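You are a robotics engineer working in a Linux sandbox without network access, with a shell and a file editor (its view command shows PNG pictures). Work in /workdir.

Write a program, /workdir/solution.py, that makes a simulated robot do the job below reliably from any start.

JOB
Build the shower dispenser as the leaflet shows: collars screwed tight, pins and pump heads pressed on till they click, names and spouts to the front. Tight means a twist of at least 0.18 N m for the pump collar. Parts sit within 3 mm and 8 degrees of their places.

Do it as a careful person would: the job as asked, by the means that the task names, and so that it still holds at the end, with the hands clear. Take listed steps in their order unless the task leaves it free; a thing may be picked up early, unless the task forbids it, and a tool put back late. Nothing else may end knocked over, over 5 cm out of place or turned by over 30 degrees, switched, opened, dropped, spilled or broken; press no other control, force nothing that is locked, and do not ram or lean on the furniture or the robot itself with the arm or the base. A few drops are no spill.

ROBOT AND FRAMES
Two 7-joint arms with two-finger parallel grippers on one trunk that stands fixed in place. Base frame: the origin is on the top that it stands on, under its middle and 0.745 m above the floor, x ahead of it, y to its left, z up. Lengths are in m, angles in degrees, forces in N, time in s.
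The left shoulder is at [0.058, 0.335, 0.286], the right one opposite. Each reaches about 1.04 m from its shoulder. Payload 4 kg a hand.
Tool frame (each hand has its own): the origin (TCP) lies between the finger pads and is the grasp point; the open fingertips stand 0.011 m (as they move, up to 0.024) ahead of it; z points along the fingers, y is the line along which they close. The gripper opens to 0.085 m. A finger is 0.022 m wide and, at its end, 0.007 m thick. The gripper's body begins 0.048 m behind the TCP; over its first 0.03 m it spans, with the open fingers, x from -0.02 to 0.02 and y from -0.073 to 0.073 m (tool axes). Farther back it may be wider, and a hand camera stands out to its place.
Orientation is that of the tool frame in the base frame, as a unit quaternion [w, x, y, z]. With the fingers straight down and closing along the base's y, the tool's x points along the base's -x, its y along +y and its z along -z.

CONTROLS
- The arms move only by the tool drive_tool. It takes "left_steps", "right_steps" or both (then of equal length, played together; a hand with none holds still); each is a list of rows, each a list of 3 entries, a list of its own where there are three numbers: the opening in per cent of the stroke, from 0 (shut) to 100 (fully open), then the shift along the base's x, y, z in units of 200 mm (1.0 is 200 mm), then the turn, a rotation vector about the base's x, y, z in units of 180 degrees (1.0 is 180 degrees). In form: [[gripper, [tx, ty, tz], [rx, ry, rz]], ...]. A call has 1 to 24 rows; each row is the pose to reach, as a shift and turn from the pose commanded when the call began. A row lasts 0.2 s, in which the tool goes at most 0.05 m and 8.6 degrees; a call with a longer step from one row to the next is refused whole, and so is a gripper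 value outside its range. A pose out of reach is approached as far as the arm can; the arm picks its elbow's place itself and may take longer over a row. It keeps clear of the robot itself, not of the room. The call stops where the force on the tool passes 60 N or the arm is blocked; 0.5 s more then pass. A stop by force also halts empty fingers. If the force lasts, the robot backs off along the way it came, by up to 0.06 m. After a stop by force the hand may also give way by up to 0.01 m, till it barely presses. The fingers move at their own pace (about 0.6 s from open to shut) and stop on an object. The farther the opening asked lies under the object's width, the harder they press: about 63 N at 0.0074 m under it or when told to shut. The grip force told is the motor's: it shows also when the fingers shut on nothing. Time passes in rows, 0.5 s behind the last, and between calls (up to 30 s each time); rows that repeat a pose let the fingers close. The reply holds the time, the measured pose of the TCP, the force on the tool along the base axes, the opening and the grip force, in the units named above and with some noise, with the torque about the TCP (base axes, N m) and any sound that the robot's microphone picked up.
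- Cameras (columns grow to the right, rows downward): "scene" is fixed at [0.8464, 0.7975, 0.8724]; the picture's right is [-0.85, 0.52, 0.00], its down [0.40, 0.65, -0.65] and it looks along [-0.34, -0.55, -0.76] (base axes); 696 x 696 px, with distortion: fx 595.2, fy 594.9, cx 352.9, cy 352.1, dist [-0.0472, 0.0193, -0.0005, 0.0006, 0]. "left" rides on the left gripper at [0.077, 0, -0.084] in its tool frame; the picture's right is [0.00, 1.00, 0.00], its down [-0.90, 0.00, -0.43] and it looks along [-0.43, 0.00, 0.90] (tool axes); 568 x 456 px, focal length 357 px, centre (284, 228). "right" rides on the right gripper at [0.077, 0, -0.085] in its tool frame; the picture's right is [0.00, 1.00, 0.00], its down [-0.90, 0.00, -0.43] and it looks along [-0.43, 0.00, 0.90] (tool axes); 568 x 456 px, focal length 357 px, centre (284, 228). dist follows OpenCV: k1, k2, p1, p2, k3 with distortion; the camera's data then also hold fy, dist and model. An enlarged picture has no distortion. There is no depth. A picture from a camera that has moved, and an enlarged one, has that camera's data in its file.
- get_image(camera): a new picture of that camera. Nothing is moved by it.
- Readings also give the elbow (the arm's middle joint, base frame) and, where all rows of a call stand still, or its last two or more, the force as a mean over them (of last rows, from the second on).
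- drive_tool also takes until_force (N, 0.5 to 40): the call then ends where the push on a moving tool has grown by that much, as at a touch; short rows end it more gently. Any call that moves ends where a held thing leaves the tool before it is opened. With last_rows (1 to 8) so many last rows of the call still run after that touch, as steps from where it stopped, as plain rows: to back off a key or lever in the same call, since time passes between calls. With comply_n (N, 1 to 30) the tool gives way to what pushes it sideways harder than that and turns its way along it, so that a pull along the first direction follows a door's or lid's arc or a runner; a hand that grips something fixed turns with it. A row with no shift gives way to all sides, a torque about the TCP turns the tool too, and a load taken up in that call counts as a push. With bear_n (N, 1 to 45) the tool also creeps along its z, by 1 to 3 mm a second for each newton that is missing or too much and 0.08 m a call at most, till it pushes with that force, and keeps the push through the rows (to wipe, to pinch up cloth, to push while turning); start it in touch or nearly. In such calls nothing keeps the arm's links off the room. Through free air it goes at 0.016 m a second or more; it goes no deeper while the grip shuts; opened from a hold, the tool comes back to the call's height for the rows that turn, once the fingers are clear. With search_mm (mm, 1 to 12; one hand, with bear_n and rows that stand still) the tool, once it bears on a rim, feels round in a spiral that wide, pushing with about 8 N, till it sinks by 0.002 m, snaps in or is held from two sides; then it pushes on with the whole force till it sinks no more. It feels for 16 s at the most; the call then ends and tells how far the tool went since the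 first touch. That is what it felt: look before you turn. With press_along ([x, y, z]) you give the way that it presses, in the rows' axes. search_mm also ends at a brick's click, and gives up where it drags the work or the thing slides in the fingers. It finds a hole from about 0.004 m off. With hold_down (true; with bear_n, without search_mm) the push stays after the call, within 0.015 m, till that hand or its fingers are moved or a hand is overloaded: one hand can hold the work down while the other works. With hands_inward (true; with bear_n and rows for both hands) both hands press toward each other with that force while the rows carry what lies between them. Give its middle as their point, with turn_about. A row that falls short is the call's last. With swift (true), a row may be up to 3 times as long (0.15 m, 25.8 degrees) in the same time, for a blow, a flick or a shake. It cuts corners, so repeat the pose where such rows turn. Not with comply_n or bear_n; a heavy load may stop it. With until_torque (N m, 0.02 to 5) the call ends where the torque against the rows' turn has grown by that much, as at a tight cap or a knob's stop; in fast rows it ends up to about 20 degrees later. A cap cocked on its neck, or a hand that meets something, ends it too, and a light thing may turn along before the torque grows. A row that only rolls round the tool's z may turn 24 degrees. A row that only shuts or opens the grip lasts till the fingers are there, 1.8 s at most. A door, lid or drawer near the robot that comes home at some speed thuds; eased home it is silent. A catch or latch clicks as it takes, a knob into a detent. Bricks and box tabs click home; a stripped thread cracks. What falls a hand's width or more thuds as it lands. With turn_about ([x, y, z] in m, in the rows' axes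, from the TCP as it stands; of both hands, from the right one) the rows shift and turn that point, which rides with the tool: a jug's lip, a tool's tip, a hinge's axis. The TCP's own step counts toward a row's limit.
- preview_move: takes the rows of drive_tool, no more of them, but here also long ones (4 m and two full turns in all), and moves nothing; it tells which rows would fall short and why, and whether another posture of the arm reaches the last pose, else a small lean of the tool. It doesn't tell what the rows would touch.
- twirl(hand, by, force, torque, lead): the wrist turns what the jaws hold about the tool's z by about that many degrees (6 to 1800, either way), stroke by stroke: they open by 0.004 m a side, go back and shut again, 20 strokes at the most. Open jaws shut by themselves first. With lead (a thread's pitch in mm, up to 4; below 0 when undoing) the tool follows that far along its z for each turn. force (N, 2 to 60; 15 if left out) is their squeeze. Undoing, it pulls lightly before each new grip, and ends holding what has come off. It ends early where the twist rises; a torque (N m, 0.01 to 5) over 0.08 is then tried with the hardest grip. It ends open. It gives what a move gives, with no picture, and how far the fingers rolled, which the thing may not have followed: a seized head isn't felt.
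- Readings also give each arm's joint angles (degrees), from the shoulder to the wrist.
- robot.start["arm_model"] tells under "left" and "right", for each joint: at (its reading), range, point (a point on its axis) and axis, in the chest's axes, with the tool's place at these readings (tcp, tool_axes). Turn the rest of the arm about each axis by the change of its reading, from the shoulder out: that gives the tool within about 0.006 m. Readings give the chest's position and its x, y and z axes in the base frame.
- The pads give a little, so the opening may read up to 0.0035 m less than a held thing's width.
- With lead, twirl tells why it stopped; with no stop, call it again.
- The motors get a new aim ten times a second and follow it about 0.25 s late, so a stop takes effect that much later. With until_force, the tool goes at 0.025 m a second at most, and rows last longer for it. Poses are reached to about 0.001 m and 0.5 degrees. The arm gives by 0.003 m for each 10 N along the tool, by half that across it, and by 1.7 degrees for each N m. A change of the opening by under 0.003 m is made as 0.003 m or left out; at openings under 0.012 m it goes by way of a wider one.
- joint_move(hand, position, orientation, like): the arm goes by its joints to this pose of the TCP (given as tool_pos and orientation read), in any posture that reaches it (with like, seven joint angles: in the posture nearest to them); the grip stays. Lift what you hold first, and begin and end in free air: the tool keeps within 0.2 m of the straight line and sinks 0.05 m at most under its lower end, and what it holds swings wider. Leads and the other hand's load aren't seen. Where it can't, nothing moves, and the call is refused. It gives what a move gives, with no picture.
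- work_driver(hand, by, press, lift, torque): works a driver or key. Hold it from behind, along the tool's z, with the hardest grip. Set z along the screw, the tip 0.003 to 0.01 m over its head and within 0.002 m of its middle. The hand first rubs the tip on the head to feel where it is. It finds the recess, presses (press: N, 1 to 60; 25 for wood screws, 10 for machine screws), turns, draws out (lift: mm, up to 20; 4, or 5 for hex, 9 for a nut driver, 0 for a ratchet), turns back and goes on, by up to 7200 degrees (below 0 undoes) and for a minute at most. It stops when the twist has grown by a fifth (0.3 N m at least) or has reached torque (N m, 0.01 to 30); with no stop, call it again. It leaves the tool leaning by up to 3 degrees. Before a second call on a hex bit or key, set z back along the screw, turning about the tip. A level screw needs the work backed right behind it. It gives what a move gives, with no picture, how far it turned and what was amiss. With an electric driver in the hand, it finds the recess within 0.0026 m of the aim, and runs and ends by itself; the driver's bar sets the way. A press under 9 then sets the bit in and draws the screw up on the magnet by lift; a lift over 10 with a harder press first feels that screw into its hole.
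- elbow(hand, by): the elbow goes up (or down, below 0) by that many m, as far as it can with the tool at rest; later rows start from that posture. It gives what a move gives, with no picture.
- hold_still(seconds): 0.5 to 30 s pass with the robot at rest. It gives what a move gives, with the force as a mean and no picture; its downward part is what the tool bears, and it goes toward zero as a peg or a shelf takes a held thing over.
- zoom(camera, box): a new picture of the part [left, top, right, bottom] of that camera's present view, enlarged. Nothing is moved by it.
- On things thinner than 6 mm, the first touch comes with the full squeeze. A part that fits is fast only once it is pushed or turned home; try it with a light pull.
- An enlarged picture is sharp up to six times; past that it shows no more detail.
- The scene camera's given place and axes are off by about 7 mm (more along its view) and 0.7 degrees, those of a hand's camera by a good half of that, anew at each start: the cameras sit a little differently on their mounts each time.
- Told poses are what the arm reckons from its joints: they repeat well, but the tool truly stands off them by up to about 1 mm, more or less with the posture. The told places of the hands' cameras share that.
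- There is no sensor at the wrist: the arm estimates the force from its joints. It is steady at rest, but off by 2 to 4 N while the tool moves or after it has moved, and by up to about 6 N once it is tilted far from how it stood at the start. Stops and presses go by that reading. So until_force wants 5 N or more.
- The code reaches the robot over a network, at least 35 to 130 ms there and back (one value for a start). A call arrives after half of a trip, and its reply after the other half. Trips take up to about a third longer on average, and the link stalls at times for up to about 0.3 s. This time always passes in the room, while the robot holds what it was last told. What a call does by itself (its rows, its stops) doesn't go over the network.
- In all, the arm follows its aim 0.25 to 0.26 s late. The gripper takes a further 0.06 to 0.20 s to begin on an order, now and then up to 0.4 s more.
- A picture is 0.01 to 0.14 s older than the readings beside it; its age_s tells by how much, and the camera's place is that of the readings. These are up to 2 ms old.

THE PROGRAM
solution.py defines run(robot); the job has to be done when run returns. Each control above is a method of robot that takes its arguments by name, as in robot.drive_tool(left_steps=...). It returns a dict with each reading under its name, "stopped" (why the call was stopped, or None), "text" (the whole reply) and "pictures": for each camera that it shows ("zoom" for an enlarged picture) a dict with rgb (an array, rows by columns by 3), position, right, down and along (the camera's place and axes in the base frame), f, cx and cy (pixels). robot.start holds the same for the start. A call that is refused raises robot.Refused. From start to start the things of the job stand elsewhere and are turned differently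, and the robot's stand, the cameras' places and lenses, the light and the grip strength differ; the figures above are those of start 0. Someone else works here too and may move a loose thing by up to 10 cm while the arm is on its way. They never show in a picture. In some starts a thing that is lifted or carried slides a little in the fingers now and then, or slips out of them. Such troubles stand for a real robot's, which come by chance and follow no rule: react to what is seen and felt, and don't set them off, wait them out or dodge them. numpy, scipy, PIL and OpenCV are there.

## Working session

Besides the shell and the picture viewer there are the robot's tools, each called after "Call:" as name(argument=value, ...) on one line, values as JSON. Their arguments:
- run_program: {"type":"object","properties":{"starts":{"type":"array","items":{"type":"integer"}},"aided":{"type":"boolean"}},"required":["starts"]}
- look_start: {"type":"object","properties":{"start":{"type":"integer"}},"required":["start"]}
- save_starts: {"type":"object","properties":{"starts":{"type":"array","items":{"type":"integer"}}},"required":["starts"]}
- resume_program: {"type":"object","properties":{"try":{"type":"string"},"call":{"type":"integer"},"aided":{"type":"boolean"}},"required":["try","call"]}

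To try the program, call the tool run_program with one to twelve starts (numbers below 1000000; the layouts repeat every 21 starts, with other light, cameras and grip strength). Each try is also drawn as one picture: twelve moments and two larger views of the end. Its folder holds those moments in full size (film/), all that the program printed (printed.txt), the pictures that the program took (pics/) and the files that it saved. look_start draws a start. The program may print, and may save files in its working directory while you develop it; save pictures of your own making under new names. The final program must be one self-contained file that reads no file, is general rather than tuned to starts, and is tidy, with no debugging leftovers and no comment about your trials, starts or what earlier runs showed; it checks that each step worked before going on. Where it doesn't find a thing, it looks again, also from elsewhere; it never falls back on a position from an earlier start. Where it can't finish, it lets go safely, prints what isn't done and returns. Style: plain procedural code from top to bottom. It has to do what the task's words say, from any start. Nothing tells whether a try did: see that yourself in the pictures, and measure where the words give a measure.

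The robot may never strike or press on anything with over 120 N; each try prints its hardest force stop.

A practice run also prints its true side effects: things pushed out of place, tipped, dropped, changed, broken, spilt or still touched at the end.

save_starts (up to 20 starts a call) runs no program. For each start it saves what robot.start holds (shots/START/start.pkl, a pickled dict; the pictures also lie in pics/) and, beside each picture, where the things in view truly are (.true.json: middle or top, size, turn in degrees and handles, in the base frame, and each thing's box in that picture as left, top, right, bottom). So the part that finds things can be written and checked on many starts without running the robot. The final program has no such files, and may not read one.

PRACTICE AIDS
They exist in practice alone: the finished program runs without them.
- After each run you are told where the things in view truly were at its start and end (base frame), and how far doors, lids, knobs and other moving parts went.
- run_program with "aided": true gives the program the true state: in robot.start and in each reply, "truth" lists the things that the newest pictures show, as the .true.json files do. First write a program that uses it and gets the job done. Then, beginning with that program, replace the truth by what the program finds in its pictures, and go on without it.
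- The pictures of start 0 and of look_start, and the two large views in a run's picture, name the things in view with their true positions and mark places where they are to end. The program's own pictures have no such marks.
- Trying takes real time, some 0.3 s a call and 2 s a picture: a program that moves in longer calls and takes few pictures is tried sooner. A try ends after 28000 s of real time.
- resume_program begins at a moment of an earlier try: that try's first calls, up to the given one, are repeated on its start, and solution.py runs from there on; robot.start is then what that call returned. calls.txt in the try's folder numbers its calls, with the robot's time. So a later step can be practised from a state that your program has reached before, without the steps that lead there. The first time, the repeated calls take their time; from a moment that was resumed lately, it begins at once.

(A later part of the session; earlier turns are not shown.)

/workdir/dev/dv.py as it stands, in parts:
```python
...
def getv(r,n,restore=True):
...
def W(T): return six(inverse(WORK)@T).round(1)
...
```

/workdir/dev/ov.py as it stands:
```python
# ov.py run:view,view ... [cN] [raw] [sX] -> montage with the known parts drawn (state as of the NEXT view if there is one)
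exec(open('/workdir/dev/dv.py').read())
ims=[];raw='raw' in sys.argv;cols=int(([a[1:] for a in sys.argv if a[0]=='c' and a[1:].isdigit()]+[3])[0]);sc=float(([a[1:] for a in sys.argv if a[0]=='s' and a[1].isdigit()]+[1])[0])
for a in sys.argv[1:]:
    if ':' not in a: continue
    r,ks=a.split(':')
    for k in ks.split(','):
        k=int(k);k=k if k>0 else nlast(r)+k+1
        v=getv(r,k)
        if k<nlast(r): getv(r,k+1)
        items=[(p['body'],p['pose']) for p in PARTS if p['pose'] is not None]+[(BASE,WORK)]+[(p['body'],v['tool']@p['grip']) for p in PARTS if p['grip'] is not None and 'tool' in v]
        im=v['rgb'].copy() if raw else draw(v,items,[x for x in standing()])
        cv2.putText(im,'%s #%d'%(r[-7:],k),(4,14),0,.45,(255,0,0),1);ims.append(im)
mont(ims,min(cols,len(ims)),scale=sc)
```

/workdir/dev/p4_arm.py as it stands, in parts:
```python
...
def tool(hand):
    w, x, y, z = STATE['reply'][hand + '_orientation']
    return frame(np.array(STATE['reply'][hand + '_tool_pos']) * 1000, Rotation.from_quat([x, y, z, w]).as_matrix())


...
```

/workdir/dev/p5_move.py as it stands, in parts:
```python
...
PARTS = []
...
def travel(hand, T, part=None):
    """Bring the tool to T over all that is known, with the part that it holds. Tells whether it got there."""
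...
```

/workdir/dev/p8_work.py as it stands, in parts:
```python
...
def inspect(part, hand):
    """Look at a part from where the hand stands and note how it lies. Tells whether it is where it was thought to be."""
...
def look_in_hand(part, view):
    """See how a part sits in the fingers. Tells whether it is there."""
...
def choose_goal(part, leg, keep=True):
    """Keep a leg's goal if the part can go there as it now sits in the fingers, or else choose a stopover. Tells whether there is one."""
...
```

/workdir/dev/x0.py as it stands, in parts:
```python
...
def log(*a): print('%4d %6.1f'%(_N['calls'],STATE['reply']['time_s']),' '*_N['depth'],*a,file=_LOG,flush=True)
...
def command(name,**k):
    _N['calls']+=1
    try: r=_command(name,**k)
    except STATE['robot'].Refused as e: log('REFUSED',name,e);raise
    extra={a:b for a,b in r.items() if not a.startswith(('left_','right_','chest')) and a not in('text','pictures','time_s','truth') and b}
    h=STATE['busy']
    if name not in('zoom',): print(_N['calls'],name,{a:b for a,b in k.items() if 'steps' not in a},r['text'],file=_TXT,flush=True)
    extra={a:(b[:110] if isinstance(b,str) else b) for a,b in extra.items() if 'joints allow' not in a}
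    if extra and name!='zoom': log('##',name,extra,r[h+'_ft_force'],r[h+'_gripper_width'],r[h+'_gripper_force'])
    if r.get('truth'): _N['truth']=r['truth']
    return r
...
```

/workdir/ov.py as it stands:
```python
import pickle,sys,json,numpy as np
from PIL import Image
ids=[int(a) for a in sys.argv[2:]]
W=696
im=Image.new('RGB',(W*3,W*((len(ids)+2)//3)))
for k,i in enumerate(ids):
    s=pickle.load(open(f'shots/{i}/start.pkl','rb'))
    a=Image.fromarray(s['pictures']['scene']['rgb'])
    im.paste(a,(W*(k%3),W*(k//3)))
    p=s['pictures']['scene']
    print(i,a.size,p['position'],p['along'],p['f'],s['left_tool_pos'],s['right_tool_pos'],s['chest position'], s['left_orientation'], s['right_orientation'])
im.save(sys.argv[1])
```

```bash
cd /workdir; cat > dev/lg.sh <<'E'
#!/bin/bash
# lg.sh run 'from pattern' [lines] [extra exclude]
grep -v -E "snap (left|right|scene)|travel.*True|choose_goal.*True|inspect.*True|  base |look_in_hand.*True|put .*True|feel_round|  done ${4:+|$4}" /workdir/runs/$1/log.txt | sed -n "/$2/,\$p" | sed -E "s/stopped in row [0-9]+ \((left|right) hand\): //g; s/the force on the tool changed by as much as was asked[^']*', [^}]*/FORCE/; s/it sank and bears again[^']*'/SANK/; s/the held thing left the tool[^}]*/LEFT/; s/ of the / /g; s/ cpu0\.[0-9]//; s/  +/ /g; s/([0-9]\.[0-9][0-9])[0-9]+/\1/g" | cut -c1-150 | head -${3:-100}
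E
chmod +x dev/lg.sh; dev/lg.sh 017_start1 '===== drip trough' 200 'plan |take.*True|short'
```

```text
 62 45.4 ===== drip trough
 67 110.2 TRUTH unknown dosing pump [-35. 257. 66.] 90.0 0 off 82
 77 124.3 TRUTH unknown drip trough [ 60. -29. 50.] 90.0 0 off 29
 80 127.9 ## drive_tool {'stopped': 'FORCE} [0.4, -0.5, 0.1] 0.00 47.2
 81 136.8 ## drive_tool {'stopped': 'SANK, 'the left tool went since the first touch': [-0.00, -0.00, -0.00], 'stopped in row 2 (left hand)': 'it sank
 86 141.2 TRUTH unknown drip trough [ 59. -34. 18.] 90.0 2 off 34
 87 141.2 measured W[59.3 -1. 8.5 -2.3 0.1 -0.1] 0.85
 87 141.2 ===== drip grid
 93 149.1 recognise drip grid left [592.24 -50.91 27.05] 12 -> (0.81,way0,W[ 106.6 -260.1 0.1 -0. 0.1 0. ])
 106 168.7 ## drive_tool {'stopped': 'FORCE} [0.2, -0.6, 0.6] 0.03 46.5
 107 185.8 ## drive_tool {'the left tool went since the first touch': [0.00, 0.00, -0.00]} [-1.2, -0.4, 7.1] 0.03 46.6
 111 188.9 TRUTH unknown drip trough [ 59. -23. 17.] 90.0 2 off 24
 113 191.5 ## drive_tool {'stopped': 'FORCE} [-0.8, -0.7, 1.6] 0.03 46.5
 114 192.7 ## drive_tool {'stopped': 'FORCE} [0.5, -0.3, 0.3] 0.03 47.4
 115 209.9 ## drive_tool {'the left tool went since the first touch': [0.00, 0.00, -0.00]} [0.3, 0.7, 11.6] 0.03 46.4
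 120 214.4 TRUTH unknown drip grid [59. 4. 29.] 90.0 3 off 10
 121 214.4 measured W[59.2 2. 19.8 -0.3 -0. 0.1] 0.79
 125 218.3 recognise drip grid left [543.85 211.34 46.69] 12 -> (0.49,way0,W[57.5 4. 0.1 0.1 0.2 -0.1])
 148 246.4 recognise drip grid left [560.54 -7.56 27. ] 12 -> (0.85,way0,W[ 75.7 -216.3 -0.3 -0. 0.1 -0.1])
 161 264.9 ## drive_tool {'stopped': 'FORCE} [0.4, -1.3, 0.2] 0.03 46.8
 162 282.0 ## drive_tool {'the left tool went since the first touch': [0.00, 0.00, -0.00]} [-0.5, 1.1, 9.0] 0.03 47.1
 167 286.6 TRUTH unknown drip trough [ 60. -15. 18.] 90.0 2 off 18
 168 286.6 measured W[59.8 4.4 18.4 0.2 -0.3 -0.3] 0.80
 172 290.5 recognise drip grid left [544.19 213.3 45.47] 12 -> (0.43,way0,W[59.2 18.6 0. 0.1 0.2 -2.5])
 183 304.2 ## drive_tool {'stopped': 'FORCE} [3.0, -0.6, -0.3] 0.03 46.5
 184 316.0 ## drive_tool {'the left tool went since the first touch': [0.00, 0.00, 0.00]} [-6.8, 1.9, 6.9] 0.03 47.0
 188 318.8 TRUTH unknown drip trough [ 60. -11. 18.] 91.0 2 off 16
 203 335.4 recognise drip grid left [560.54 -7.56 27. ] 12 -> (0.83,way0,W[ 75.3 -217.6 0.6 -0.1 0. -0.3])
 216 354.5 ## drive_tool {'stopped': 'FORCE} [0.6, -0.4, -0.6] 0.03 42.3
 217 367.3 ## drive_tool {'stopped': 'SANK, 'the left tool went since the first touch': [-0.00, 0.00, -0.00], 'stopped in row 2 (left hand)': 'it sank
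 223 371.7 measured W[58.5 5.4 16.5 0.4 0.1 0.1] 0.83
 227 375.5 recognise drip grid left [543.85 215. 43.59] 12 -> (0.54,way0,W[56.9 26.3 0.1 0.2 0.3 -1.9])
 244 394.1 measured W[59.3 1.1 11. -1.1 0. -0.1] 0.86
 244 394.1 ===== green name plate
 264 427.1 ## drive_tool {'stopped': 'FORCE} [-1.6, 0.1, 0.4] 0.00 49.5
 265 430.6 ## drive_tool {'stopped': 'SANK, 'the right tool went since the first touch': [-0.00, -0.00, -0.01], 'stopped in row 2 (right hand)': 'it s
 272 435.6 measured W[ 30.4 -63.5 9.9 -0.7 -0.4 -0.4] 0.97
 272 435.6 ===== orange name plate
 297 463.7 measured W[30.2 -0.2 12.8 -0.1 -0.2 -0.2] 0.97
 297 463.7 ===== blue name plate
 323 501.3 measured W[30.1 64. 15.8 0.4 -0.1 0.1] 0.95
 327 504.6 recognise blue name plate left [515.35 273.42 45.74] 12 -> (0.95,way2,W[29.7 69.1 0. 0.1 0. -0.4])
 338 518.0 ## drive_tool {'stopped': 'FORCE} [-0.1, -0.8, 0.6] 0.00 50.1
 339 523.6 ## drive_tool {'stopped': 'SANK, 'the left tool went since the first touch': [-0.00, 0.00, -0.01], 'stopped in row 2 (left hand)': 'it sank
 345 528.1 measured W[29.4 61.4 12.1 -0.1 0.1 -0.1] 0.98
 345 528.1 ===== green bottle
 370 558.5 measured W[ 0.9 -61.7 5.3 0.2 -0.2 0.2] 0.91
 370 558.5 ===== orange bottle
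 384 587.1 REFUSED joint_move it found no way there; nothing moved
 398 611.5 measured W[ 0.9 0.8 5.8 -0.1 0.1 90.7] 0.97
 398 611.5 ===== blue bottle
 424 653.7 measured W[-0.1 62. 5.3 -0.2 0.2 90.5] 0.96
 424 653.7 ===== locking bar
 449 683.7 measured W[-0.2 0.6 90.2 0.3 -0.3 -0.1] 0.97
 449 683.7 ===== first pin
 466 705.7 ## drive_tool {'stopped': 'FORCE} [0.1, -1.2, -4.1] 0.01 42.4
 473 711.1 ## drive_tool {'heard': 'snap'} [-6.5, 2.0, 23.3] 0.01 43.2
 474 711.9 push_home left 50 -> True
 480 716.5 measured W[ 0. -100.7 94.3 -0.1 0.5 -60.1] 0.95
 480 716.5 ===== second pin
 519 785.2 ## drive_tool {'stopped': 'FORCE} [0.0, -1.0, -1.7] 0.01 42.7
 526 790.6 push_home left 14 -> False
 532 795.1 measured W[ 0.2 99.4 100.9 -0.4 0.6 -90.2] 0.94
 537 800.5 measured W[ -0. 99.8 101.3 -0.2 1.3 -90.2] 0.99
 537 800.5 come_upright second pin 107.50 0 -> (left,W[ -0. 99.5 131.4 179.8 -0. 90.1])
 539 804.0 ## drive_tool {'stopped': 'FORCE} [0.0, -1.1, 0.1] 0.0 42.7
 543 807.0 ## drive_tool {'heard': 'snap'} [-3.2, -1.1, 18.4] 0.0 43.2
 544 807.8 push_home left 52 -> True
 546 809.7 press second pin -> None
 549 810.8 measured W[ -0.1 100. 94.9 -0.1 0.5 -90.1] 0.98
 549 810.8 ===== pump green bottle
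 572 841.0 measured W[ 1.5 -62.7 111.6 -0.2 -0. -60.4] 0.94
 572 841.0 ===== pump orange bottle
 595 871.8 measured W[ 0.6 0. 110.7 -0.1 -0.2 -30.1] 0.85
 595 871.8 ===== pump blue bottle
 599 876.5 recognise pump blue bottle left [566.67 106.46 120. ] 12 -> (0.30,way0,W[ 81.8 -97.5 97.9 -0.1 0.2 -0.5])
 601 876.5 recognise pump blue bottle left [566.67 243.01 120. ] 30 -> (0.28,way0,W[70.6 7.2 97.7 -0.2 0.2 0.5])
 601 876.5 seek pump blue bottle left arr(9, 3) -> False cpu1.3
 601 876.5 inspect pump blue bottle left -> False cpu1.7
 605 883.3 recognise pump blue bottle scene [461.38 380.28 120. ] 30 -> (0.09,way1,W[-79.5 181.1 10.3 -2.3 84.1 -92.1])
 606 883.3 recognise pump blue bottle scene [451.73 548.21 120. ] 30 -> (0.27,way1,W[-82. 380.7 -2.2 2.4 84.4 89.3])
 607 883.3 recognise pump blue bottle scene [571.38 292. 120. ] 30 -> (0.53,way0,W[79.1 76.4 97.5 -0.2 0.2 -0.2])
 608 883.3 recognise pump blue bottle scene [581.04 103.38 120. ] 30 -> (0.70,way0,W[ 84.6 -101.1 97.9 -0.2 0.2 -0.4])
 609 883.3 recognise pump blue bottle scene [329.66 34.42 108. ] 30 -> (0.00,None,None)
 610 883.3 recognise pump blue bottle scene [323.35 320.93 11.34] 30 -> (0.42,way0,W[-134.1 105.7 86.2 -0.2 0.2 -0.3])
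 611 883.3 recognise pump blue bottle scene [328.1 220.41 11.34] 30 -> (0.38,way0,W[-134.1 9.5 86.5 -0.1 0.2 -0.3])
 611 883.3 seek pump blue bottle scene arr(36, 3) -> True cpu8.2
 611 883.3 survey (pump blue bottle) -> None cpu8.3
 611 883.3 find pump blue bottle -> True cpu8.3
 614 897.0 recognise pump blue bottle left [570.2 107.59 120. ] 12 -> (0.60,way0,W[ 82.6 -100.9 97.9 -0.2 0.2 0. ])
 620 907.0 take pump blue bottle leg -> False
 623 910.2 recognise pump blue bottle left [569.27 108.07 119.99] 12 -> (0.50,way0,W[ 88.6 -111.3 97.9 -0.1 0.2 -1.6])
 625 910.2 recognise pump blue bottle left [576.52 98.41 120. ] 30 -> (0.48,way0,W[ 88.4 -111.5 97.9 -0.1 0.2 0.4])
 625 910.2 seek pump blue bottle left arr(9, 3) -> False cpu1.4
 625 910.2 inspect pump blue bottle left -> False cpu1.6
 629 917.1 recognise pump blue bottle scene [461.38 380.28 120. ] 30 -> (0.29,way1,W[-77. 176.6 10.3 -2.6 84.7 -90.7])
 630 917.1 recognise pump blue bottle scene [451.73 548.21 120. ] 30 -> (0.26,way1,W[-82.1 380.7 -2.2 2.6 84.9 89.9])
 631 917.1 recognise pump blue bottle scene [568.97 292. 120. ] 30 -> (0.51,way0,W[78.9 79.4 97.5 -0.2 0.2 -0.2])
 632 917.1 recognise pump blue bottle scene [329.66 34.42 108. ] 30 -> (0.00,None,None)
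 633 917.1 recognise pump blue bottle scene [332.07 117.87 108. ] 30 -> (0.00,None,None)
 634 917.1 recognise pump blue bottle scene [328.1 220.41 11.34] 30 -> (0.35,way0,W[-127.9 8.8 86.5 -0.2 0.2 -0.2])
 635 917.1 recognise pump blue bottle scene [347.07 119.9 11.34] 30 -> (0.26,way0,W[-115.2 -86.6 86.7 -0.2 0.2 -0.3])
 636 917.1 recognise pump blue bottle scene [323.35 320.93 11.34] 30 -> (0.42,way0,W[-136. 105.7 86.2 -0.2 0.2 -0.3])
 636 917.1 seek pump blue bottle scene arr(36, 3) -> False cpu9.5
 637 917.1 recognise pump blue bottle scene [289.66 320.97 108. ] 30 -> (0.00,None,None)
 638 917.1 recognise pump blue bottle scene [894.14 579.59 108. ] 30 -> (0.48,way1,W[393.9 388.1 -4.1 -2.3 84.4 -93.6])
 639 917.1 recognise pump blue bottle scene [181.61 507.73 11.34] 30 -> (0.46,way1,W[-286.6 302.4 -1.2 -1.5 84.5 -0.4])
 640 917.1 recognise pump blue bottle scene [210.98 510.1 11.34] 30 -> (0.46,way1,W[-271.2 303.2 -1.3 -1.6 85.2 0.9])
 641 917.1 recognise pump blue bottle scene [239.44 627.21 11.34] 30 -> (0.50,way1,W[-243.3 413.2 -1.7 -2.9 85.2 -85.8])
 642 917.1 recognise pump blue bottle scene [320.07 328.04 11.34] 30 -> (0.45,way0,W[-139.1 109.2 86.2 -0.1 0.2 -0.3])
 642 917.1 seek pump blue bottle scene arr(58, 3) -> False cpu7.2
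 642 917.1 survey (pump blue bottle) -> None cpu16.9
 643 938.7 look_from [535.52 208.78 12.21] 380 0 -> left
 646 939.8 recognise pump blue bottle left [564.14 292. 120. ] 30 -> (0.48,way0,W[77.3 86.2 97.4 -0.1 0.2 -0.3])
 647 939.8 recognise pump blue bottle left [576.21 177.17 120. ] 30 -> (0.38,way0,W[ 79.7 -13. 97.7 -0.2 0.2 -0.1])
 648 939.8 recognise pump blue bottle left [574.18 112.78 23.34] 30 -> (0.38,way0,W[ 79.4 -33.1 97.8 -0.1 0.2 -0.1])
 649 939.8 recognise pump blue bottle left [351.81 53.5 11.34] 30 -> (0.00,None,None)
 650 939.8 recognise pump blue bottle left [710.27 43.1 11.34] 30 -> (0.24,way1,W[ 222.7 -185.1 -1.9 2.1 84.8 84.5])
 650 939.8 seek pump blue bottle left arr(36, 3) -> False cpu5.2
 650 939.8 seek pump blue bottle left arr(58, 3) -> False cpu1.1
 651 949.5 look_from [536.65 -41.22 11.55] 380 0 -> left
 654 950.5 recognise pump blue bottle left [710.27 -76.39 11.34] 30 -> (0.20,way1,W[ 223.2 -276.7 -1.7 2.6 85.6 83.1])
 655 950.5 recognise pump blue bottle left [ 710.27 -176.9 11.34] 30 -> (0.14,way1,W[ 230. -393.4 -1.4 -1.5 84.4 1.9])
 655 950.5 seek pump blue bottle left arr(36, 3) -> False cpu3.3
 656 950.5 recognise pump blue bottle left [ 330.47 -425.36 11.34] 30 -> (0.00,None,None)
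 656 950.5 seek pump blue bottle left arr(58, 3) -> False cpu2.3
 657 960.5 look_from [534.39 458.78 12.87] 380 0 -> left
 660 961.5 recognise pump blue bottle left [451.73 387.52 120. ] 30 -> (0.30,way1,W[-77.4 107.9 10.5 -2.5 84.2 -90.3])
 661 961.5 recognise pump blue bottle left [573.8 261.66 120. ] 30 -> (0.43,way0,W[82.5 53. 97.5 -0.2 0.2 -0.4])
 662 961.5 recognise pump blue bottle left [526.56 282.35 120. ] 30 -> (0.57,way0,W[42. 72.2 97.6 -0.2 0.2 0.3])
 663 961.5 recognise pump blue bottle left [571.81 285.36 23.34] 30 -> (0.34,way1,W[82.8 68.3 10. 2.3 84.4 93.1])
 664 961.5 recognise pump blue bottle left [344.7 150.73 11.34] 30 -> (0.18,way0,W[-100.2 64.4 86.2 -0.1 0.2 -0.1])
 665 961.5 recognise pump blue bottle left [337.58 294.84 11.34] 30 -> (0.28,way0,W[-43.8 165.5 97.7 -0.2 0.2 -0.3])
 666 961.5 recognise pump blue bottle left [349.44 189.58 11.34] 30 -> (0.19,way0,W[-100.3 64.4 86.2 -0.1 0.2 -0.2])
 666 961.5 seek pump blue bottle left arr(36, 3) -> True cpu5.8
 666 961.5 find pump blue bottle -> True cpu35.1
 669 972.2 recognise pump blue bottle left [526.78 280.67 119.99] 12 -> (0.34,way0,W[34.4 85.1 97.6 -0.2 0.2 -0.7])
 671 972.2 recognise pump blue bottle left [473.68 342.39 120. ] 30 -> (0.16,way0,W[-34.2 140. 97.7 -0.2 0.2 0.2])
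 672 972.2 recognise pump blue bottle left [564.73 309.13 23.34] 30 -> (0.37,way0,W[71.3 46.9 97.6 -0.2 0.2 -0.3])
 672 972.2 seek pump blue bottle left arr(9, 3) -> False cpu2.3
 672 972.2 inspect pump blue bottle left -> False cpu2.7
 676 980.3 recognise pump blue bottle scene [449.31 467.18 120. ] 30 -> (0.98,way0,W[-33.8 259. 97.4 0. 0.3 -0.3])
 676 980.3 seek pump blue bottle scene arr(36, 3) -> True cpu1.8
 676 980.3 survey (pump blue bottle) -> None cpu1.9
 676 980.3 find pump blue bottle -> True cpu1.9
 698 1014.2 measured W[ -0.5 62.3 111.6 -0. 0.2 -0.1] 0.96
 698 1014.2 ===== collar green bottle
 715 1038.2 ## drive_tool {'stopped': 'FORCE} [-0.2, -0.9, 0.3] 0.02 41.2
 716 1041.3 ## drive_tool {'stopped': 'SANK, 'the left tool went since the first touch': [-0.00, 0.00, -0.00], 'stopped in row 2 (left hand)': 'it san
 722 1045.5 measured W[ 1.8 -62.7 103.2 0.3 0.2 -30.2] 0.93
 727 1049.1 measured W[ 1.7 -62.8 103.3 0.3 0. -30.3] 0.94
 727 1049.1 come_upright collar green bottle 108.50 42 -> (left,W[ 1.7 -62.9 130.4 179.9 -0. -30. ])
 729 1075.6 ## twirl {'fingers rolled': 360.0, 'strokes': 3} [0.3, -0.8, -0.8] 0.04 0.0
 732 1105.0 ## twirl {'fingers rolled': 360.0, 'strokes': 3} [0.1, -0.3, -0.2] 0.04 0.0
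 733 1107.5 ## drive_tool {'stopped': 'the arm was blocked (upper arm on something outside); the commanded pose is now ', 'hardest press of base, trun
 734 1158.0 ## twirl {'stopped': 'it turns too hard, or the strokes slip, at about 0.28 N m', 'hardest press of base, trunk or arm so far': '58 N', 's
 735 1159.1 ## drive_tool {'hardest press of base, trunk or arm so far': '58 N', 'stops so far': 1} [-0.2, -1.3, -1.3] 0.01 0.0
 736 1160.1 ## drive_tool {'hardest press of base, trunk or arm so far': '58 N', 'stops so far': 1} [-0.7, -0.9, -0.3] 0.01 0.0
 736 1160.1 tighten collar green bottle -> None
 737 1161.3 ## hold_still {'hardest press of base, trunk or arm so far': '58 N', 'stops so far': 1} [-0.7, -1.2, -0.3] 0.01 0.1
 739 1161.3 measured W[ -0.2 -63.3 98.6 0.3 0.4 -30.3] 0.91
 740 1163.2 ## drive_tool {'hardest press of base, trunk or arm so far': '58 N', 'stops so far': 1} [-0.5, -1.1, -0.2] 0.04 0.0
 741 1164.2 ## drive_tool {'hardest press of base, trunk or arm so far': '58 N', 'stops so far': 1} [-0.1, -1.2, -0.9] 0.04 0.1
 742 1165.2 ## hold_still {'hardest press of base, trunk or arm so far': '58 N', 'stops so far': 1} [0.0, -0.5, -0.8] 0.04 0.0
 744 1165.2 measured W[ -0.7 -62.8 97. 0.4 0.4 -30. ] 0.89
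 744 1165.2 come_upright collar green bottle 108.50 42 -> (left,W[ -0.7 -63.1 130.4 -179.8 0.1 -119.9])
 745 1169.1 ## drive_tool {'hardest press of base, trunk or arm so far': '58 N', 'stops so far': 1} [0.2, -0.5, 0.0] 0.04 0.0
 746 1181.0 ## twirl {'stopped': 'the twist at the wrist rose to the torque asked for', 'hardest press of base, trunk or arm so far': '58 N', 'stops s
 747 1182.1 ## drive_tool {'hardest press of base, trunk or arm so far': '58 N', 'stops so far': 1} [0.5, -0.7, -1.0] 0.04 0.0
 748 1183.1 ## drive_tool {'hardest press of base, trunk or arm so far': '58 N', 'stops so far': 1} [0.6, 0.1, -0.5] 0.04 0.0
 748 1183.1 tighten collar green bottle -> None
 749 1184.2 ## hold_still {'hardest press of base, trunk or arm so far': '58 N', 'stops so far': 1} [0.4, -0.1, -0.6] 0.04 0.1
 751 1184.2 measured W[ -1.2 -62.3 97.6 0.3 0.4 -29.5] 0.88
 751 1184.2 ===== collar orange bottle
 752 1185.8 ## drive_tool {'hardest press of base, trunk or arm so far': '58 N', 'stops so far': 1} [-0.2, -1.3, -1.0] 0.04 0.0
 753 1189.0 ## joint_move {'hardest press of base, trunk or arm so far': '58 N', 'stops so far': 1} [0.5, -1.1, -1.0] 0.04 0.1
 754 1190.5 ## drive_tool {'hardest press of base, trunk or arm so far': '58 N', 'stops so far': 1} [-1.1, -1.4, -0.5] 0.04 0.0
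 755 1191.5 ## hold_still {'hardest press of base, trunk or arm so far': '58 N', 'stops so far': 1} [-0.9, -1.4, -0.4] 0.04 0.0
 757 1194.1 ## drive_tool {'hardest press of base, trunk or arm so far': '58 N', 'stops so far': 1} [0.3, -0.1, -0.3] 0.04 0.0
 758 1196.1 ## drive_tool {'hardest press of base, trunk or arm so far': '58 N', 'stops so far': 1} [-0.3, -0.5, -0.1] 0.04 0.1
 759 1197.2 ## drive_tool {'hardest press of base, trunk or arm so far': '58 N', 'stops so far': 1} [-0.4, -0.7, -0.2] 0.02 39.4
 760 1198.4 ## drive_tool {'hardest press of base, trunk or arm so far': '58 N', 'stops so far': 1} [0.4, -0.2, -1.2] 0.02 39.2
 761 1199.2 ## drive_tool {'hardest press of base, trunk or arm so far': '58 N', 'stops so far': 1} [0.2, -0.4, -0.3] 0.02 39.1
 762 1200.7 ## drive_tool {'hardest press of base, trunk or arm so far': '58 N', 'stops so far': 1} [0.5, -1.4, -1.1] 0.02 39.1
 763 1203.0 ## joint_move {'hardest press of base, trunk or arm so far': '58 N', 'stops so far': 1} [0.7, 0.3, -0.1] 0.02 39.5
 764 1204.1 ## hold_still {'hardest press of base, trunk or arm so far': '58 N', 'stops so far': 1} [0.6, 0.2, 0.0] 0.02 38.8
 767 1206.1 ## drive_tool {'hardest press of base, trunk or arm so far': '58 N', 'stops so far': 1} [-0.1, 0.1, 0.5] 0.02 39.7
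 768 1209.6 ## drive_tool {'stopped': 'FORCE} [-0.5, -0.7, 0.7] 0.02 39.4
 769 1210.6 ## drive_tool {'hardest press of base, trunk or arm so far': '58 N', 'stops so far': 1} [0.1, -0.9, -0.2] 0.03 0.1
 770 1211.8 ## drive_tool {'hardest press of base, trunk or arm so far': '58 N', 'stops so far': 1} [0.1, -0.7, -0.1] 0.03 0.1
 771 1212.7 ## drive_tool {'hardest press of base, trunk or arm so far': '58 N', 'stops so far': 1} [-0.5, -0.8, -0.4] 0.03 0.0
 772 1213.8 ## hold_still {'hardest press of base, trunk or arm so far': '58 N', 'stops so far': 1} [-0.4, -1.0, -0.3] 0.03 0.1
 774 1213.8 measured W[ 1.1 -1.1 103.2 0.1 0.5 0. ] 0.89
 775 1215.5 ## drive_tool {'hardest press of base, trunk or arm so far': '58 N', 'stops so far': 1} [-0.3, -1.0, -0.4] 0.04 0.2
 776 1216.2 ## drive_tool {'hardest press of base, trunk or arm so far': '58 N', 'stops so far': 1} [0.3, -1.0, -0.6] 0.04 0.0
 777 1217.3 ## hold_still {'hardest press of base, trunk or arm so far': '58 N', 'stops so far': 1} [0.2, -1.2, -0.5] 0.04 0.1
 779 1217.3 measured W[ 0.8 -1.2 102.6 0.4 0.8 0.1] 0.87
 779 1217.3 come_upright collar orange bottle 108.50 42 -> (left,W[ 1.1 -1.4 130.5 -179.9 0.1 -30. ])
 780 1220.8 ## drive_tool {'hardest press of base, trunk or arm so far': '58 N', 'stops so far': 1} [1.0, -1.0, 0.4] 0.04 0.0
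 781 1243.5 ## twirl {'hardest press of base, trunk or arm so far': '58 N', 'stops so far': 1, 'fingers rolled': 360.0, 'strokes': 3} [0.0, -0.2, -0.3
```

```bash
cd /workdir; sed -i "s/extra.items() if 'joints allow' not in a}/extra.items() if 'joints allow' not in a and 'so far' not in a and not a.startswith('stopped in')}/" dev/x0.py; dev/lg.sh 017_start1 '===== collar of the orange' 60 'plan |take.*True|short|hold_still|## (drive_tool|joint_move) \{.hardest' | sed "s/'hardest press[^N]*N', 'stops so far': 1,\?//" ; grep -E '^(72[7-9]|73[0-6]|74[4-7]) ' runs/017_start1/texts.txt | cut -c1-100; grep -A14 -E '^(728|729|731|732|733|734) ' runs/017_start1/texts.txt | grep -E '^[0-9]+ |left_joint|left joint|stopped' | cut -c1-250
```

```text
 751 1184.2 ===== collar orange bottle
 768 1209.6 ## drive_tool {'stopped': 'FORCE} [-0.5, -0.7, 0.7] 0.02 39.4
 774 1213.8 measured W[ 1.1 -1.1 103.2 0.1 0.5 0. ] 0.89
 779 1217.3 measured W[ 0.8 -1.2 102.6 0.4 0.8 0.1] 0.87
 779 1217.3 come_upright collar orange bottle 108.50 42 -> (left,W[ 1.1 -1.4 130.5 -179.9 0.1 -30. ])
 781 1243.5 ## twirl { 'fingers rolled': 360.0, 'strokes': 3} [0.0, -0.2, -0.3
 783 1286.3 ## twirl {'hardest press of base, trunk or arm so far': '58 N', 'stops so far': 2, 'fingers rolled': 360.0, 'strokes': 4} [0.5, -1.0, -0.2
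 784 1288.0 ## drive_tool {'stopped': 'FORCE} [0.6, -0.8, -0.2] 0.01 0.0
 785 1309.7 ## twirl {'hardest press of base, trunk or arm so far': '58 N', 'stops so far': 2, 'fingers rolled': 360.0, 'strokes': 3} [0.9, -0.1, 0.2]
 786 1311.4 ## drive_tool {'stopped': 'the arm was blocked (upper arm on something outside); the commanded pose is now ', 'hardest press of base, trun
 787 1350.9 ## twirl {'hardest press of base, trunk or arm so far': '58 N', 'stops so far': 3, 'fingers rolled': 360.0, 'strokes': 4} [0.1, -0.9, 0.2]
 788 1352.7 ## drive_tool {'stopped': 'FORCE} [0.9, -0.2, -0.5] 0.01 0.0
 789 1375.1 ## twirl {'hardest press of base, trunk or arm so far': '58 N', 'stops so far': 3, 'fingers rolled': 360.0, 'strokes': 3} [-0.4, -1.2, -0.
 791 1417.9 ## twirl {'hardest press of base, trunk or arm so far': '58 N', 'stops so far': 4, 'fingers rolled': 360.0, 'strokes': 4} [0.0, -0.4, -1.9
 793 1420.0 tighten collar orange bottle -> None
 796 1421.1 measured W[ -0.1 -1.2 103.9 0.6 0.6 0.1] 0.90
 801 1425.3 measured W[ -0.3 -1.1 102.7 0.7 0.1 -0.2] 0.77
 801 1425.3 come_upright collar orange bottle 108.50 42 -> (left,W[ -0.3 -1.3 130.5 -179.9 -0. -89.9])
 803 1461.2 ## twirl {'hardest press of base, trunk or arm so far': '58 N', 'stops so far': 4, 'fingers rolled': 360.0, 'strokes': 4} [0.2, -0.7, 0.0]
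 805 1478.8 ## twirl {'stopped': 'the grip shut on nothing', 'hardest press of base, trunk or arm so far': '58 N', 'stops so far': 4, 'fingers rolled'
 807 1481.2 tighten collar orange bottle -> None
 809 1482.3 TRUTH unknown pump collar [ -2. 2. 105.] 175.0 0 off 8
 810 1482.3 measured W[-0.2 -0.8 99.5 0.8 -0.1 -0.4] 0.85
 815 1486.4 measured W[-0.2 -0.5 98.5 0.5 0.1 0.2] 0.88
 815 1486.4 come_upright collar orange bottle 108.50 42 -> (left,W[ -0.2 -0.6 130.5 -180. 0. -60.1])
 817 1502.0 ## twirl {'stopped': 'the twist at the wrist rose to the torque asked for', 'hardest press of base, trunk or arm so far': '58 N', 'stops s
 819 1504.2 tighten collar orange bottle -> None
 822 1505.2 measured W[-0.3 -1. 96.4 0.3 0.5 0.5] 0.90
 822 1505.2 ===== collar blue bottle
 826 1512.8 recognise collar blue bottle left [515.96 384.77 24.01] 12 -> (0.85,way0,W[ 30.2 175.6 0.1 0.1 0. 1.3])
 838 1530.8 ## drive_tool {'stopped': 'FORCE} [-0.2, -1.4, 0.1] 0.02 46.6
 844 1534.8 measured W[ 0.3 62.8 104.5 -0.1 0.2 0.1] 0.89
 849 1538.2 measured W[ 0.2 62.8 104.6 0. 0.3 -0. ] 0.90
 849 1538.2 come_upright collar blue bottle 108.50 42 -> (left,W[ 0.2 62.8 130.6 -180. -0. 30. ])
 851 1564.5 ## twirl {'hardest press of base, trunk or arm so far': '58 N', 'stops so far': 4, 'fingers rolled': 360.0, 'strokes': 3} [0.5, -1.3, -0.1
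 854 1632.7 ## twirl {'stopped': 'the twist at the wrist rose to the torque asked for', 'hardest press of base, trunk or arm so far': '58 N', 'stops s
 856 1634.8 tighten collar blue bottle -> None
 858 1635.9 TRUTH unknown pump collar [ -0. 63. 105.] 74.0 0 off 9
 859 1635.9 measured W[-0.4 60.9 97.7 0.4 0.4 -0.1] 0.92
 859 1635.9 FAILED collar blue bottle W[-0.4 60.9 97.7 0.4 0.4 -0.1]
 860 1640.5 END cpu 177.12
728 drive_tool {'until_force': 10} time_s: 1052.8
729 twirl {'hand': 'left', 'by': 360, 'force': 20, 'torque': 0.3, 'lead': 3.0} time_s: 1075.6
730 drive_tool {'until_force': 10} time_s: 1081.0
731 drive_tool {'until_force': 10} time_s: 1082.0
732 twirl {'hand': 'left', 'by': 360, 'force': 20, 'torque': 0.3, 'lead': 3.0} time_s: 1105.0
733 drive_tool {'until_force': 10} time_s: 1107.5
734 twirl {'hand': 'left', 'by': 360, 'force': 20, 'torque': 0.3, 'lead': 3.0} time_s: 1158.0
735 drive_tool {} time_s: 1159.1
736 drive_tool {} time_s: 1160.1
745 drive_tool {'until_force': 10} time_s: 1169.1
746 twirl {'hand': 'left', 'by': 360, 'force': 20, 'torque': 0.3, 'lead': 3.0} time_s: 1181.0
747 drive_tool {} time_s: 1182.1
728 drive_tool {'until_force': 10} time_s: 1052.8
left_joint angles: [9.8, 32.4, -20.1, 96.1, 13.0, 53.8, -5.1]
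729 twirl {'hand': 'left', 'by': 360, 'force': 20, 'torque': 0.3, 'lead': 3.0} time_s: 1075.6
left_joint angles: [-11.9, 45.0, -59.2, 95.9, 42.1, 64.0, 150.2]
731 drive_tool {'until_force': 10} time_s: 1082.0
left_joint angles: [15.0, 31.4, -12.0, 96.7, 7.4, 52.5, -0.4]
732 twirl {'hand': 'left', 'by': 360, 'force': 20, 'torque': 0.3, 'lead': 3.0} time_s: 1105.0
left_joint angles: [-11.1, 44.5, -57.7, 95.8, 40.9, 63.4, 151.3]
733 drive_tool {'until_force': 10} time_s: 1107.5
left_joint angles: [-14.4, 80.4, -108.8, 95.7, 79.0, 107.0, 175.8]
734 twirl {'hand': 'left', 'by': 360, 'force': 20, 'torque': 0.3, 'lead': 3.0} time_s: 1158.0
left_joint angles: [-13.4, 47.0, -64.5, 95.9, 46.3, 67.5, 45.3]
```

```bash
cd /workdir; dev/lg.sh 017_start4 '===== green name' 70 'recognise|seek|survey'
```

```text
 112 156.4 ===== green name plate
 112 156.4 plan green name plate ('left', '2.3', 21.0, 'W[ 169.9 -340.1 45.2 179.9 -0. 89.9]', 'W[ 30. -62. 56.9 -180. 0. 90. ]', '1.7', False)
 118 163.9 plan green name plate ('left', '2.4', 21.0, 'W[ 170.2 -338.9 45.3 179.9 -0. 90.1]', 'W[ 30. -62. 56.9 -180. 0. 90. ]', '1.7', False)
 123 171.2 take green name plate leg -> True
 131 180.9 short 2.79
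 137 185.3 measured W[ 29. -62.3 11.9 -0.2 0.4 -0.9] 0.97
 137 185.3 ===== orange name plate
 137 185.3 plan orange name plate ('left', '2.3', 21.0, 'W[ 169.5 -175.9 45.4 179.8 0.1 90. ]', 'W[ 30.1 0. 56.9 180. 0. 90. ]', '1.7', False)
 144 192.2 TRUTH unknown name plate [ 170. -175. 15.] 45.0 0 off 83
 145 192.2 inspect orange name plate left -> False cpu1.4
 154 211.1 look_from [455.89 53.07 11.81] 380 0 -> left
 161 219.0 look_from [ 279.07 -123.67 11.63] 380 0 -> left
 167 226.3 look_from [632.71 229.8 12. ] 380 0 -> left
 171 231.8 look_from [ 116.4 -286.27 11.46] 380 0 -> left
 174 237.3 look_from [795.38 392.4 12.17] 380 0 -> left
 177 242.2 look_from [455.89 53.07 11.81] 380 4 -> left
 181 246.9 look_from [ 279.07 -123.67 11.63] 380 4 -> left
 188 254.9 look_from [632.71 229.8 12. ] 380 4 -> left
 191 258.7 look_from [ 116.4 -286.27 11.46] 380 4 -> left
 194 264.0 look_from [795.38 392.4 12.17] 380 4 -> left
 196 265.1 find orange name plate -> False cpu21.6
 204 278.2 look_from [455.89 53.07 11.81] 380 0 -> left
 210 285.6 look_from [ 279.07 -123.67 11.63] 380 0 -> left
 217 293.2 look_from [632.71 229.8 12. ] 380 0 -> left
 221 298.6 look_from [ 116.4 -286.27 11.46] 380 0 -> left
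 224 303.9 look_from [795.38 392.4 12.17] 380 0 -> left
 227 308.9 look_from [455.89 53.07 11.81] 380 4 -> left
 231 314.2 look_from [ 279.07 -123.67 11.63] 380 4 -> left
 238 325.1 look_from [632.71 229.8 12. ] 380 4 -> left
 241 330.3 look_from [ 116.4 -286.27 11.46] 380 4 -> left
 244 335.8 look_from [795.38 392.4 12.17] 380 4 -> left
 246 336.8 find orange name plate -> False cpu21.7
 254 349.6 look_from [455.89 53.07 11.81] 380 0 -> left
 260 357.1 look_from [ 279.07 -123.67 11.63] 380 0 -> left
 266 364.0 look_from [632.71 229.8 12. ] 380 0 -> left
 270 369.6 look_from [ 116.4 -286.27 11.46] 380 0 -> left
 273 374.8 look_from [795.38 392.4 12.17] 380 0 -> left
 276 379.8 look_from [455.89 53.07 11.81] 380 4 -> left
 280 384.6 look_from [ 279.07 -123.67 11.63] 380 4 -> left
 287 392.6 look_from [632.71 229.8 12. ] 380 4 -> left
 290 396.4 look_from [ 116.4 -286.27 11.46] 380 4 -> left
 293 401.6 look_from [795.38 392.4 12.17] 380 4 -> left
 295 402.6 find orange name plate -> False cpu20.5
 303 415.5 look_from [455.89 53.07 11.81] 380 0 -> left
 310 423.7 look_from [ 279.07 -123.67 11.63] 380 0 -> left
 317 431.1 look_from [632.71 229.8 12. ] 380 0 -> left
 321 436.6 look_from [ 116.4 -286.27 11.46] 380 0 -> left
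 324 441.8 look_from [795.38 392.4 12.17] 380 0 -> left
 327 446.8 look_from [455.89 53.07 11.81] 380 4 -> left
 331 451.5 look_from [ 279.07 -123.67 11.63] 380 4 -> left
 338 459.4 look_from [632.71 229.8 12. ] 380 4 -> left
 341 463.2 look_from [ 116.4 -286.27 11.46] 380 4 -> left
 344 469.1 look_from [795.38 392.4 12.17] 380 4 -> left
 346 470.1 find orange name plate -> False cpu21.8
 354 483.6 look_from [455.89 53.07 11.81] 380 0 -> left
 361 491.5 look_from [ 279.07 -123.67 11.63] 380 0 -> left
 367 499.0 look_from [632.71 229.8 12. ] 380 0 -> left
 371 505.2 look_from [ 116.4 -286.27 11.46] 380 0 -> left
 374 511.2 look_from [795.38 392.4 12.17] 380 0 -> left
 377 516.2 look_from [455.89 53.07 11.81] 380 4 -> left
 381 521.8 look_from [ 279.07 -123.67 11.63] 380 4 -> left
 388 530.5 look_from [632.71 229.8 12. ] 380 4 -> left
 391 535.0 look_from [ 116.4 -286.27 11.46] 380 4 -> left
 394 540.9 look_from [795.38 392.4 12.17] 380 4 -> left
 396 541.9 find orange name plate -> False cpu20.9
 404 555.9 look_from [455.89 53.07 11.81] 380 0 -> left
 410 562.9 look_from [ 279.07 -123.67 11.63] 380 0 -> left
 416 570.2 look_from [632.71 229.8 12. ] 380 0 -> left
 420 575.6 look_from [ 116.4 -286.27 11.46] 380 0 -> left
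 423 581.0 look_from [795.38 392.4 12.17] 380 0 -> left
```

```bash
cd /workdir; grep -n -E '^ *(14[3-9]|15[0-3]) ' runs/017_start4/log.txt | cut -c1-170; ls runs/017_start4/*.pkl | wc -l
```

```text
191: 143  192.2   snap left #57 f754
192: 143  192.2   recognise orange name plate left [ 415.98 -155.89   30.  ] 12 -> (0.00,None,None) cpu0.4
193: 144  192.2   snap left #58 f357
194: 144  192.2   TRUTH unknown name plate [ 170. -175.   15.] 45.0 0 off 83
195: 145  192.2    snap left #59 f786
196: 145  192.2    recognise orange name plate left [ 417.37 -155.91   30.  ] 21.40 -> (0.00,None,None) cpu0.5
197: 145  192.2   seek orange name plate left arr(9, 3) -> False cpu0.8
198: 145  192.2  inspect orange name plate left -> False cpu1.4
199: 147  200.7    travel left W[-570.   224.2  417.3  180.     0.1  115. ] -> True cpu0.0
200: 149  201.8    snap scene #60 f702
201: 150  201.8     snap scene #61 f3643
202: 150  201.8     recognise orange name plate scene [ 415.04 -156.32   30.  ] 21.40 -> (0.00,None,None) cpu0.6
203: 151  201.8     snap scene #62 f3610
204: 151  201.8     recognise orange name plate scene [  85.04 -150.82   30.  ] 21.40 -> (0.16,way2,W[ -69.4 -407.9    0.3    0.1   -0.   -92.4]) cpu1.0
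205: 152  201.8     snap scene #63 f3607
206: 152  201.8     recognise orange name plate scene [  80.92 -154.95   14.5 ] 21.40 -> (0.37,way2,W[ -66.8 -404.     0.4    0.1   -0.   -91.9]) cpu1.0
207: 152  201.8    seek orange name plate scene arr(28, 3) -> False cpu4.0
208: 153  201.8     snap scene #64 f3597
209: 153  201.8     recognise orange name plate scene [  54.79 -200.32   18.  ] 21.40 -> (0.00,None,None) cpu0.3
210: 153  201.8    seek orange name plate scene arr(62, 3) -> False cpu0.9
211: 153  201.8   survey (orange name plate) -> None cpu5.0
337
```

```bash
cd /workdir; python dev/ov.py 017_start4:57,58,59,61 c4; python - <<'E'
exec(open('/workdir/dev/dv.py').read())
v=getv('017_start4',57)
for p in PARTS: print(p['name'],None if p['pose'] is None else W(p['pose']), None if not p['holder'] else W(p['holder'][1]))
E
```

```text
drip trough [ 60.2   0.4   5.9   0.1  -0.6 179.8] None
drip grid [ 61.    0.5   9.9   0.7  -0.3 179.6] None
green name plate [ 29.  -62.3  11.9  -0.2   0.4  -0.9] [ 169.9 -339.2    0.6   -0.1   -0.1    0.1]
orange name plate [ 169.6 -176.     0.5   -0.1   -0.2    0. ] [ 169.6 -176.     0.5   -0.1   -0.2    0. ]
blue name plate [ 169.6 -258.2    0.5   -0.1   -0.1   -0.2] [ 169.6 -258.2    0.5   -0.1   -0.1   -0.2]
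green bottle [ -53.7 -237.3    0.2   -0.2    0.1   79.5] None
orange bottle [ -71.5 -406.5   10.3  -76.5   90.  -168.7] None
blue bottle [ -69.5 -131.1    0.1   -0.2    0.1   74.2] None
locking bar [154.7  -0.1  10.4   0.1   0.1 180. ] [154.7  -0.1  10.4   0.1   0.1 180. ]
first pin [179.9 265.7  23.1  -0.1  -0.   45. ] [179.9 265.7  23.1  -0.1  -0.   45. ]
second pin [194.1 206.2   7.7 -14.2  89.7  56.3] None
pump of the green bottle [-35.8 339.8  97.8  -0.   -0.2  45.2] [-35.8 339.8  97.8  -0.   -0.2  45.2]
pump of the orange bottle [-36.  175.5  97.9  -0.1  -0.1  45.3] [-36.  175.5  97.9  -0.1  -0.1  45.3]
pump of the blue bottle [-35.9 257.6  97.9  -0.1  -0.2  44.9] [-35.9 257.6  97.9  -0.1  -0.2  44.9]
collar of the green bottle [ 29.9 175.5   0.   -0.1  -0.   44.4] None
collar of the orange bottle [ 29.9 339.9  -0.1  -0.1  -0.   44. ] None
collar of the blue bottle [ 29.9 257.6  -0.   -0.1  -0.   46.8] None
head of the green bottle [ 89.7 257.7   0.1  -0.   -0.1  -0.1] None
head of the orange bottle [ 89.6 175.4   0.1  -0.1  -0.1  -0.1] None
head of the blue bottle [ 89.8 339.9  -0.   -0.   -0.1  -0.1] None
empty tube [ 172.7 -158.5    0.5   -0.1   -0.    44.9] None
```

View /workdir/m.png

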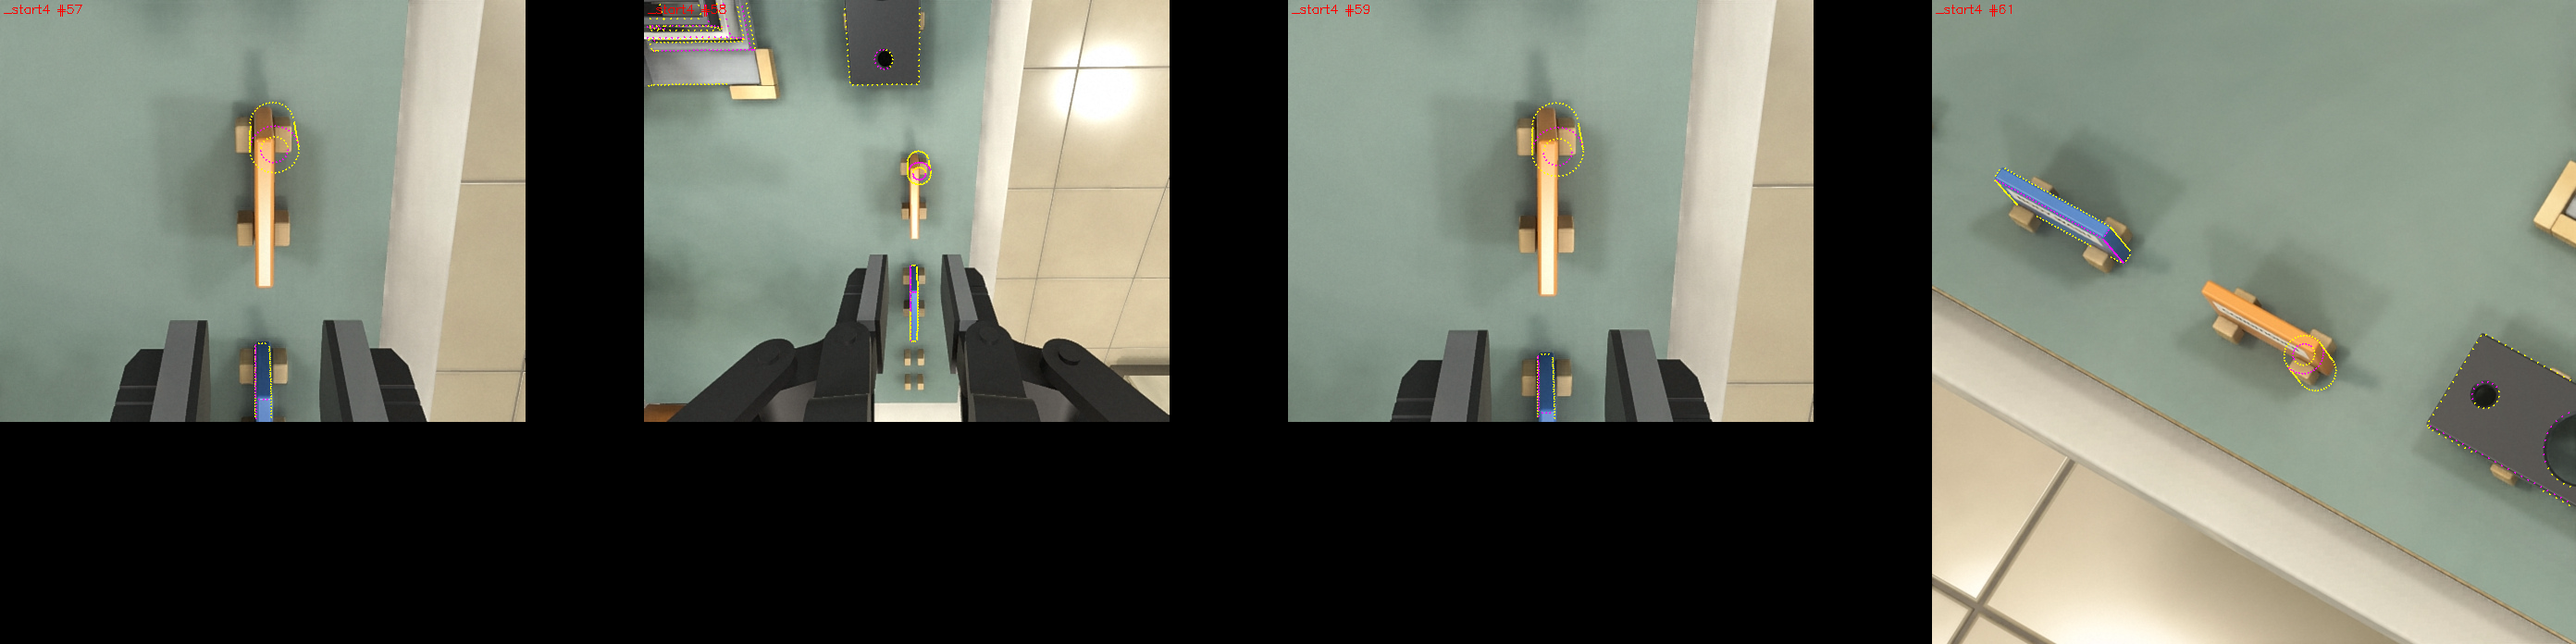

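```bash
cd /workdir; grep -E '^ *(6[2-9]|7[0-9]|8[0-7]) ' runs/017_start1/log.txt | grep -v -E ' (collar|head|pump|pin|plate|bottle) ' | cut -c1-170 | head -30; ls -l --time-style=full-iso runs/017_start*/v001.pkl runs/017_start*/log.txt | awk '{print $7,$9}'
```

```text
  62   45.4     snap scene #42 f4158
  62   45.4     recognise empty tube scene [661.28 477.71  12.  ] 11.78 -> (1.00,way0,W[180.8 265.4  -0.    0.   -0.   -0.1]) cpu0.0
  62   45.4    seek empty tube scene arr(36, 3) -> True cpu0.3
  62   45.4   survey (empty tube) -> None cpu0.4
  62   45.4  get_ready <__main__.Robot object at 0x7f1e93db5940> -> True cpu55.9
  62   45.4  [485.28 209.58  12.     0.     0.    -0.  ] [-0.14 -0.64 -3.83  0.07 -0.55  0.25] [-1.19  1.48  0.78 -0.31 -0.2   0.14]
  62   45.4  drip trough W[  33.1 -260.6   -0.    -0.    -0.1   -0. ] [0] False
  62   45.4  drip grid W[ 107.  -260.5    0.1   -0.     0.    -0. ] [0] False
  62   45.4  locking bar W[155.1  -0.1  10.    0.   -0.   -0.1] [0] False
  62   45.4  empty tube W[180.8 265.4  -0.    0.   -0.   -0.1] [0] True
  62   45.4  ===== drip trough
  62   45.4  plan drip trough ('left', '3.2', 19.0, 'W[  53.6 -248.6   31.9 -179.9   -0.   -90. ]', 'W[  80.9   12.    37.9 -180.     0.   -90. ]', '0.0', False) cpu0.4
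  65  109.1  travel left W[  53.5 -248.5  101.9 -179.9   -0.   -90. ] -> True cpu0.0
  67  110.2   snap left #43 f401
  67  110.2  inspect drip trough left -> True cpu0.1
  67  110.2  plan drip trough ('left', '2.7', 19.0, 'W[  53.4 -248.3   32.  -180.    -0.   -90. ]', 'W[  80.9   12.    37.9 -180.     0.   -90. ]', '0.0', False) cpu0.2
  72  117.7  take drip trough leg -> True cpu0.0
  75  123.2   travel left W[  80.9   12.1   73.8 -180.     0.   -90. ] drip trough -> True cpu0.5
  77  124.3   snap left #44 f357
  77  124.3   TRUTH unknown drip trough [ 60. -29.  50.] 90.0 0 off 29
  78  124.3   snap left #45 f357
  78  124.3   look_in_hand drip trough left -> True cpu0.0
  78  124.3   base [ 0.2  0.1  0.1 -0.1 -0.1 -0.1]
  78  124.3   choose_goal drip trough leg True -> True cpu0.0
  80  127.9   ## drive_tool {'stopped': 'stopped in row 4 (left hand): the force on the tool changed by as much as was asked; the commanded pose now li', 'stopped in row 
  81  136.8    ## drive_tool {'stopped': 'stopped in row 2 (left hand): it sank and bears again, or is held from two sides; the commanded pose is now th', 'the left tool 
  81  136.8   feel_round left -> None cpu0.0
  81  136.8   short 1.3626463104405957
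  84  140.2  put drip trough leg -> True cpu0.7
  86  141.2  snap left #46 f357
01:50:32.305172726 runs/017_start0/log.txt
01:31:38.065434709 runs/017_start0/v001.pkl
02:21:23.817250820 runs/017_start1/log.txt
01:31:36.641204571 runs/017_start1/v001.pkl
01:37:59.731686478 runs/017_start2/log.txt
01:31:49.608915756 runs/017_start2/v001.pkl
01:39:12.625144058 runs/017_start3/log.txt
01:31:37.988548344 runs/017_start3/v001.pkl
01:50:24.720192035 runs/017_start4/log.txt
01:31:52.034381441 runs/017_start4/v001.pkl
01:38:31.133142308 runs/017_start5/log.txt
01:31:37.618807860 runs/017_start5/v001.pkl
```

```bash
cd /workdir; python dev/ov.py 017_start1:43,44,46 c3
```

```text
(no output)
```

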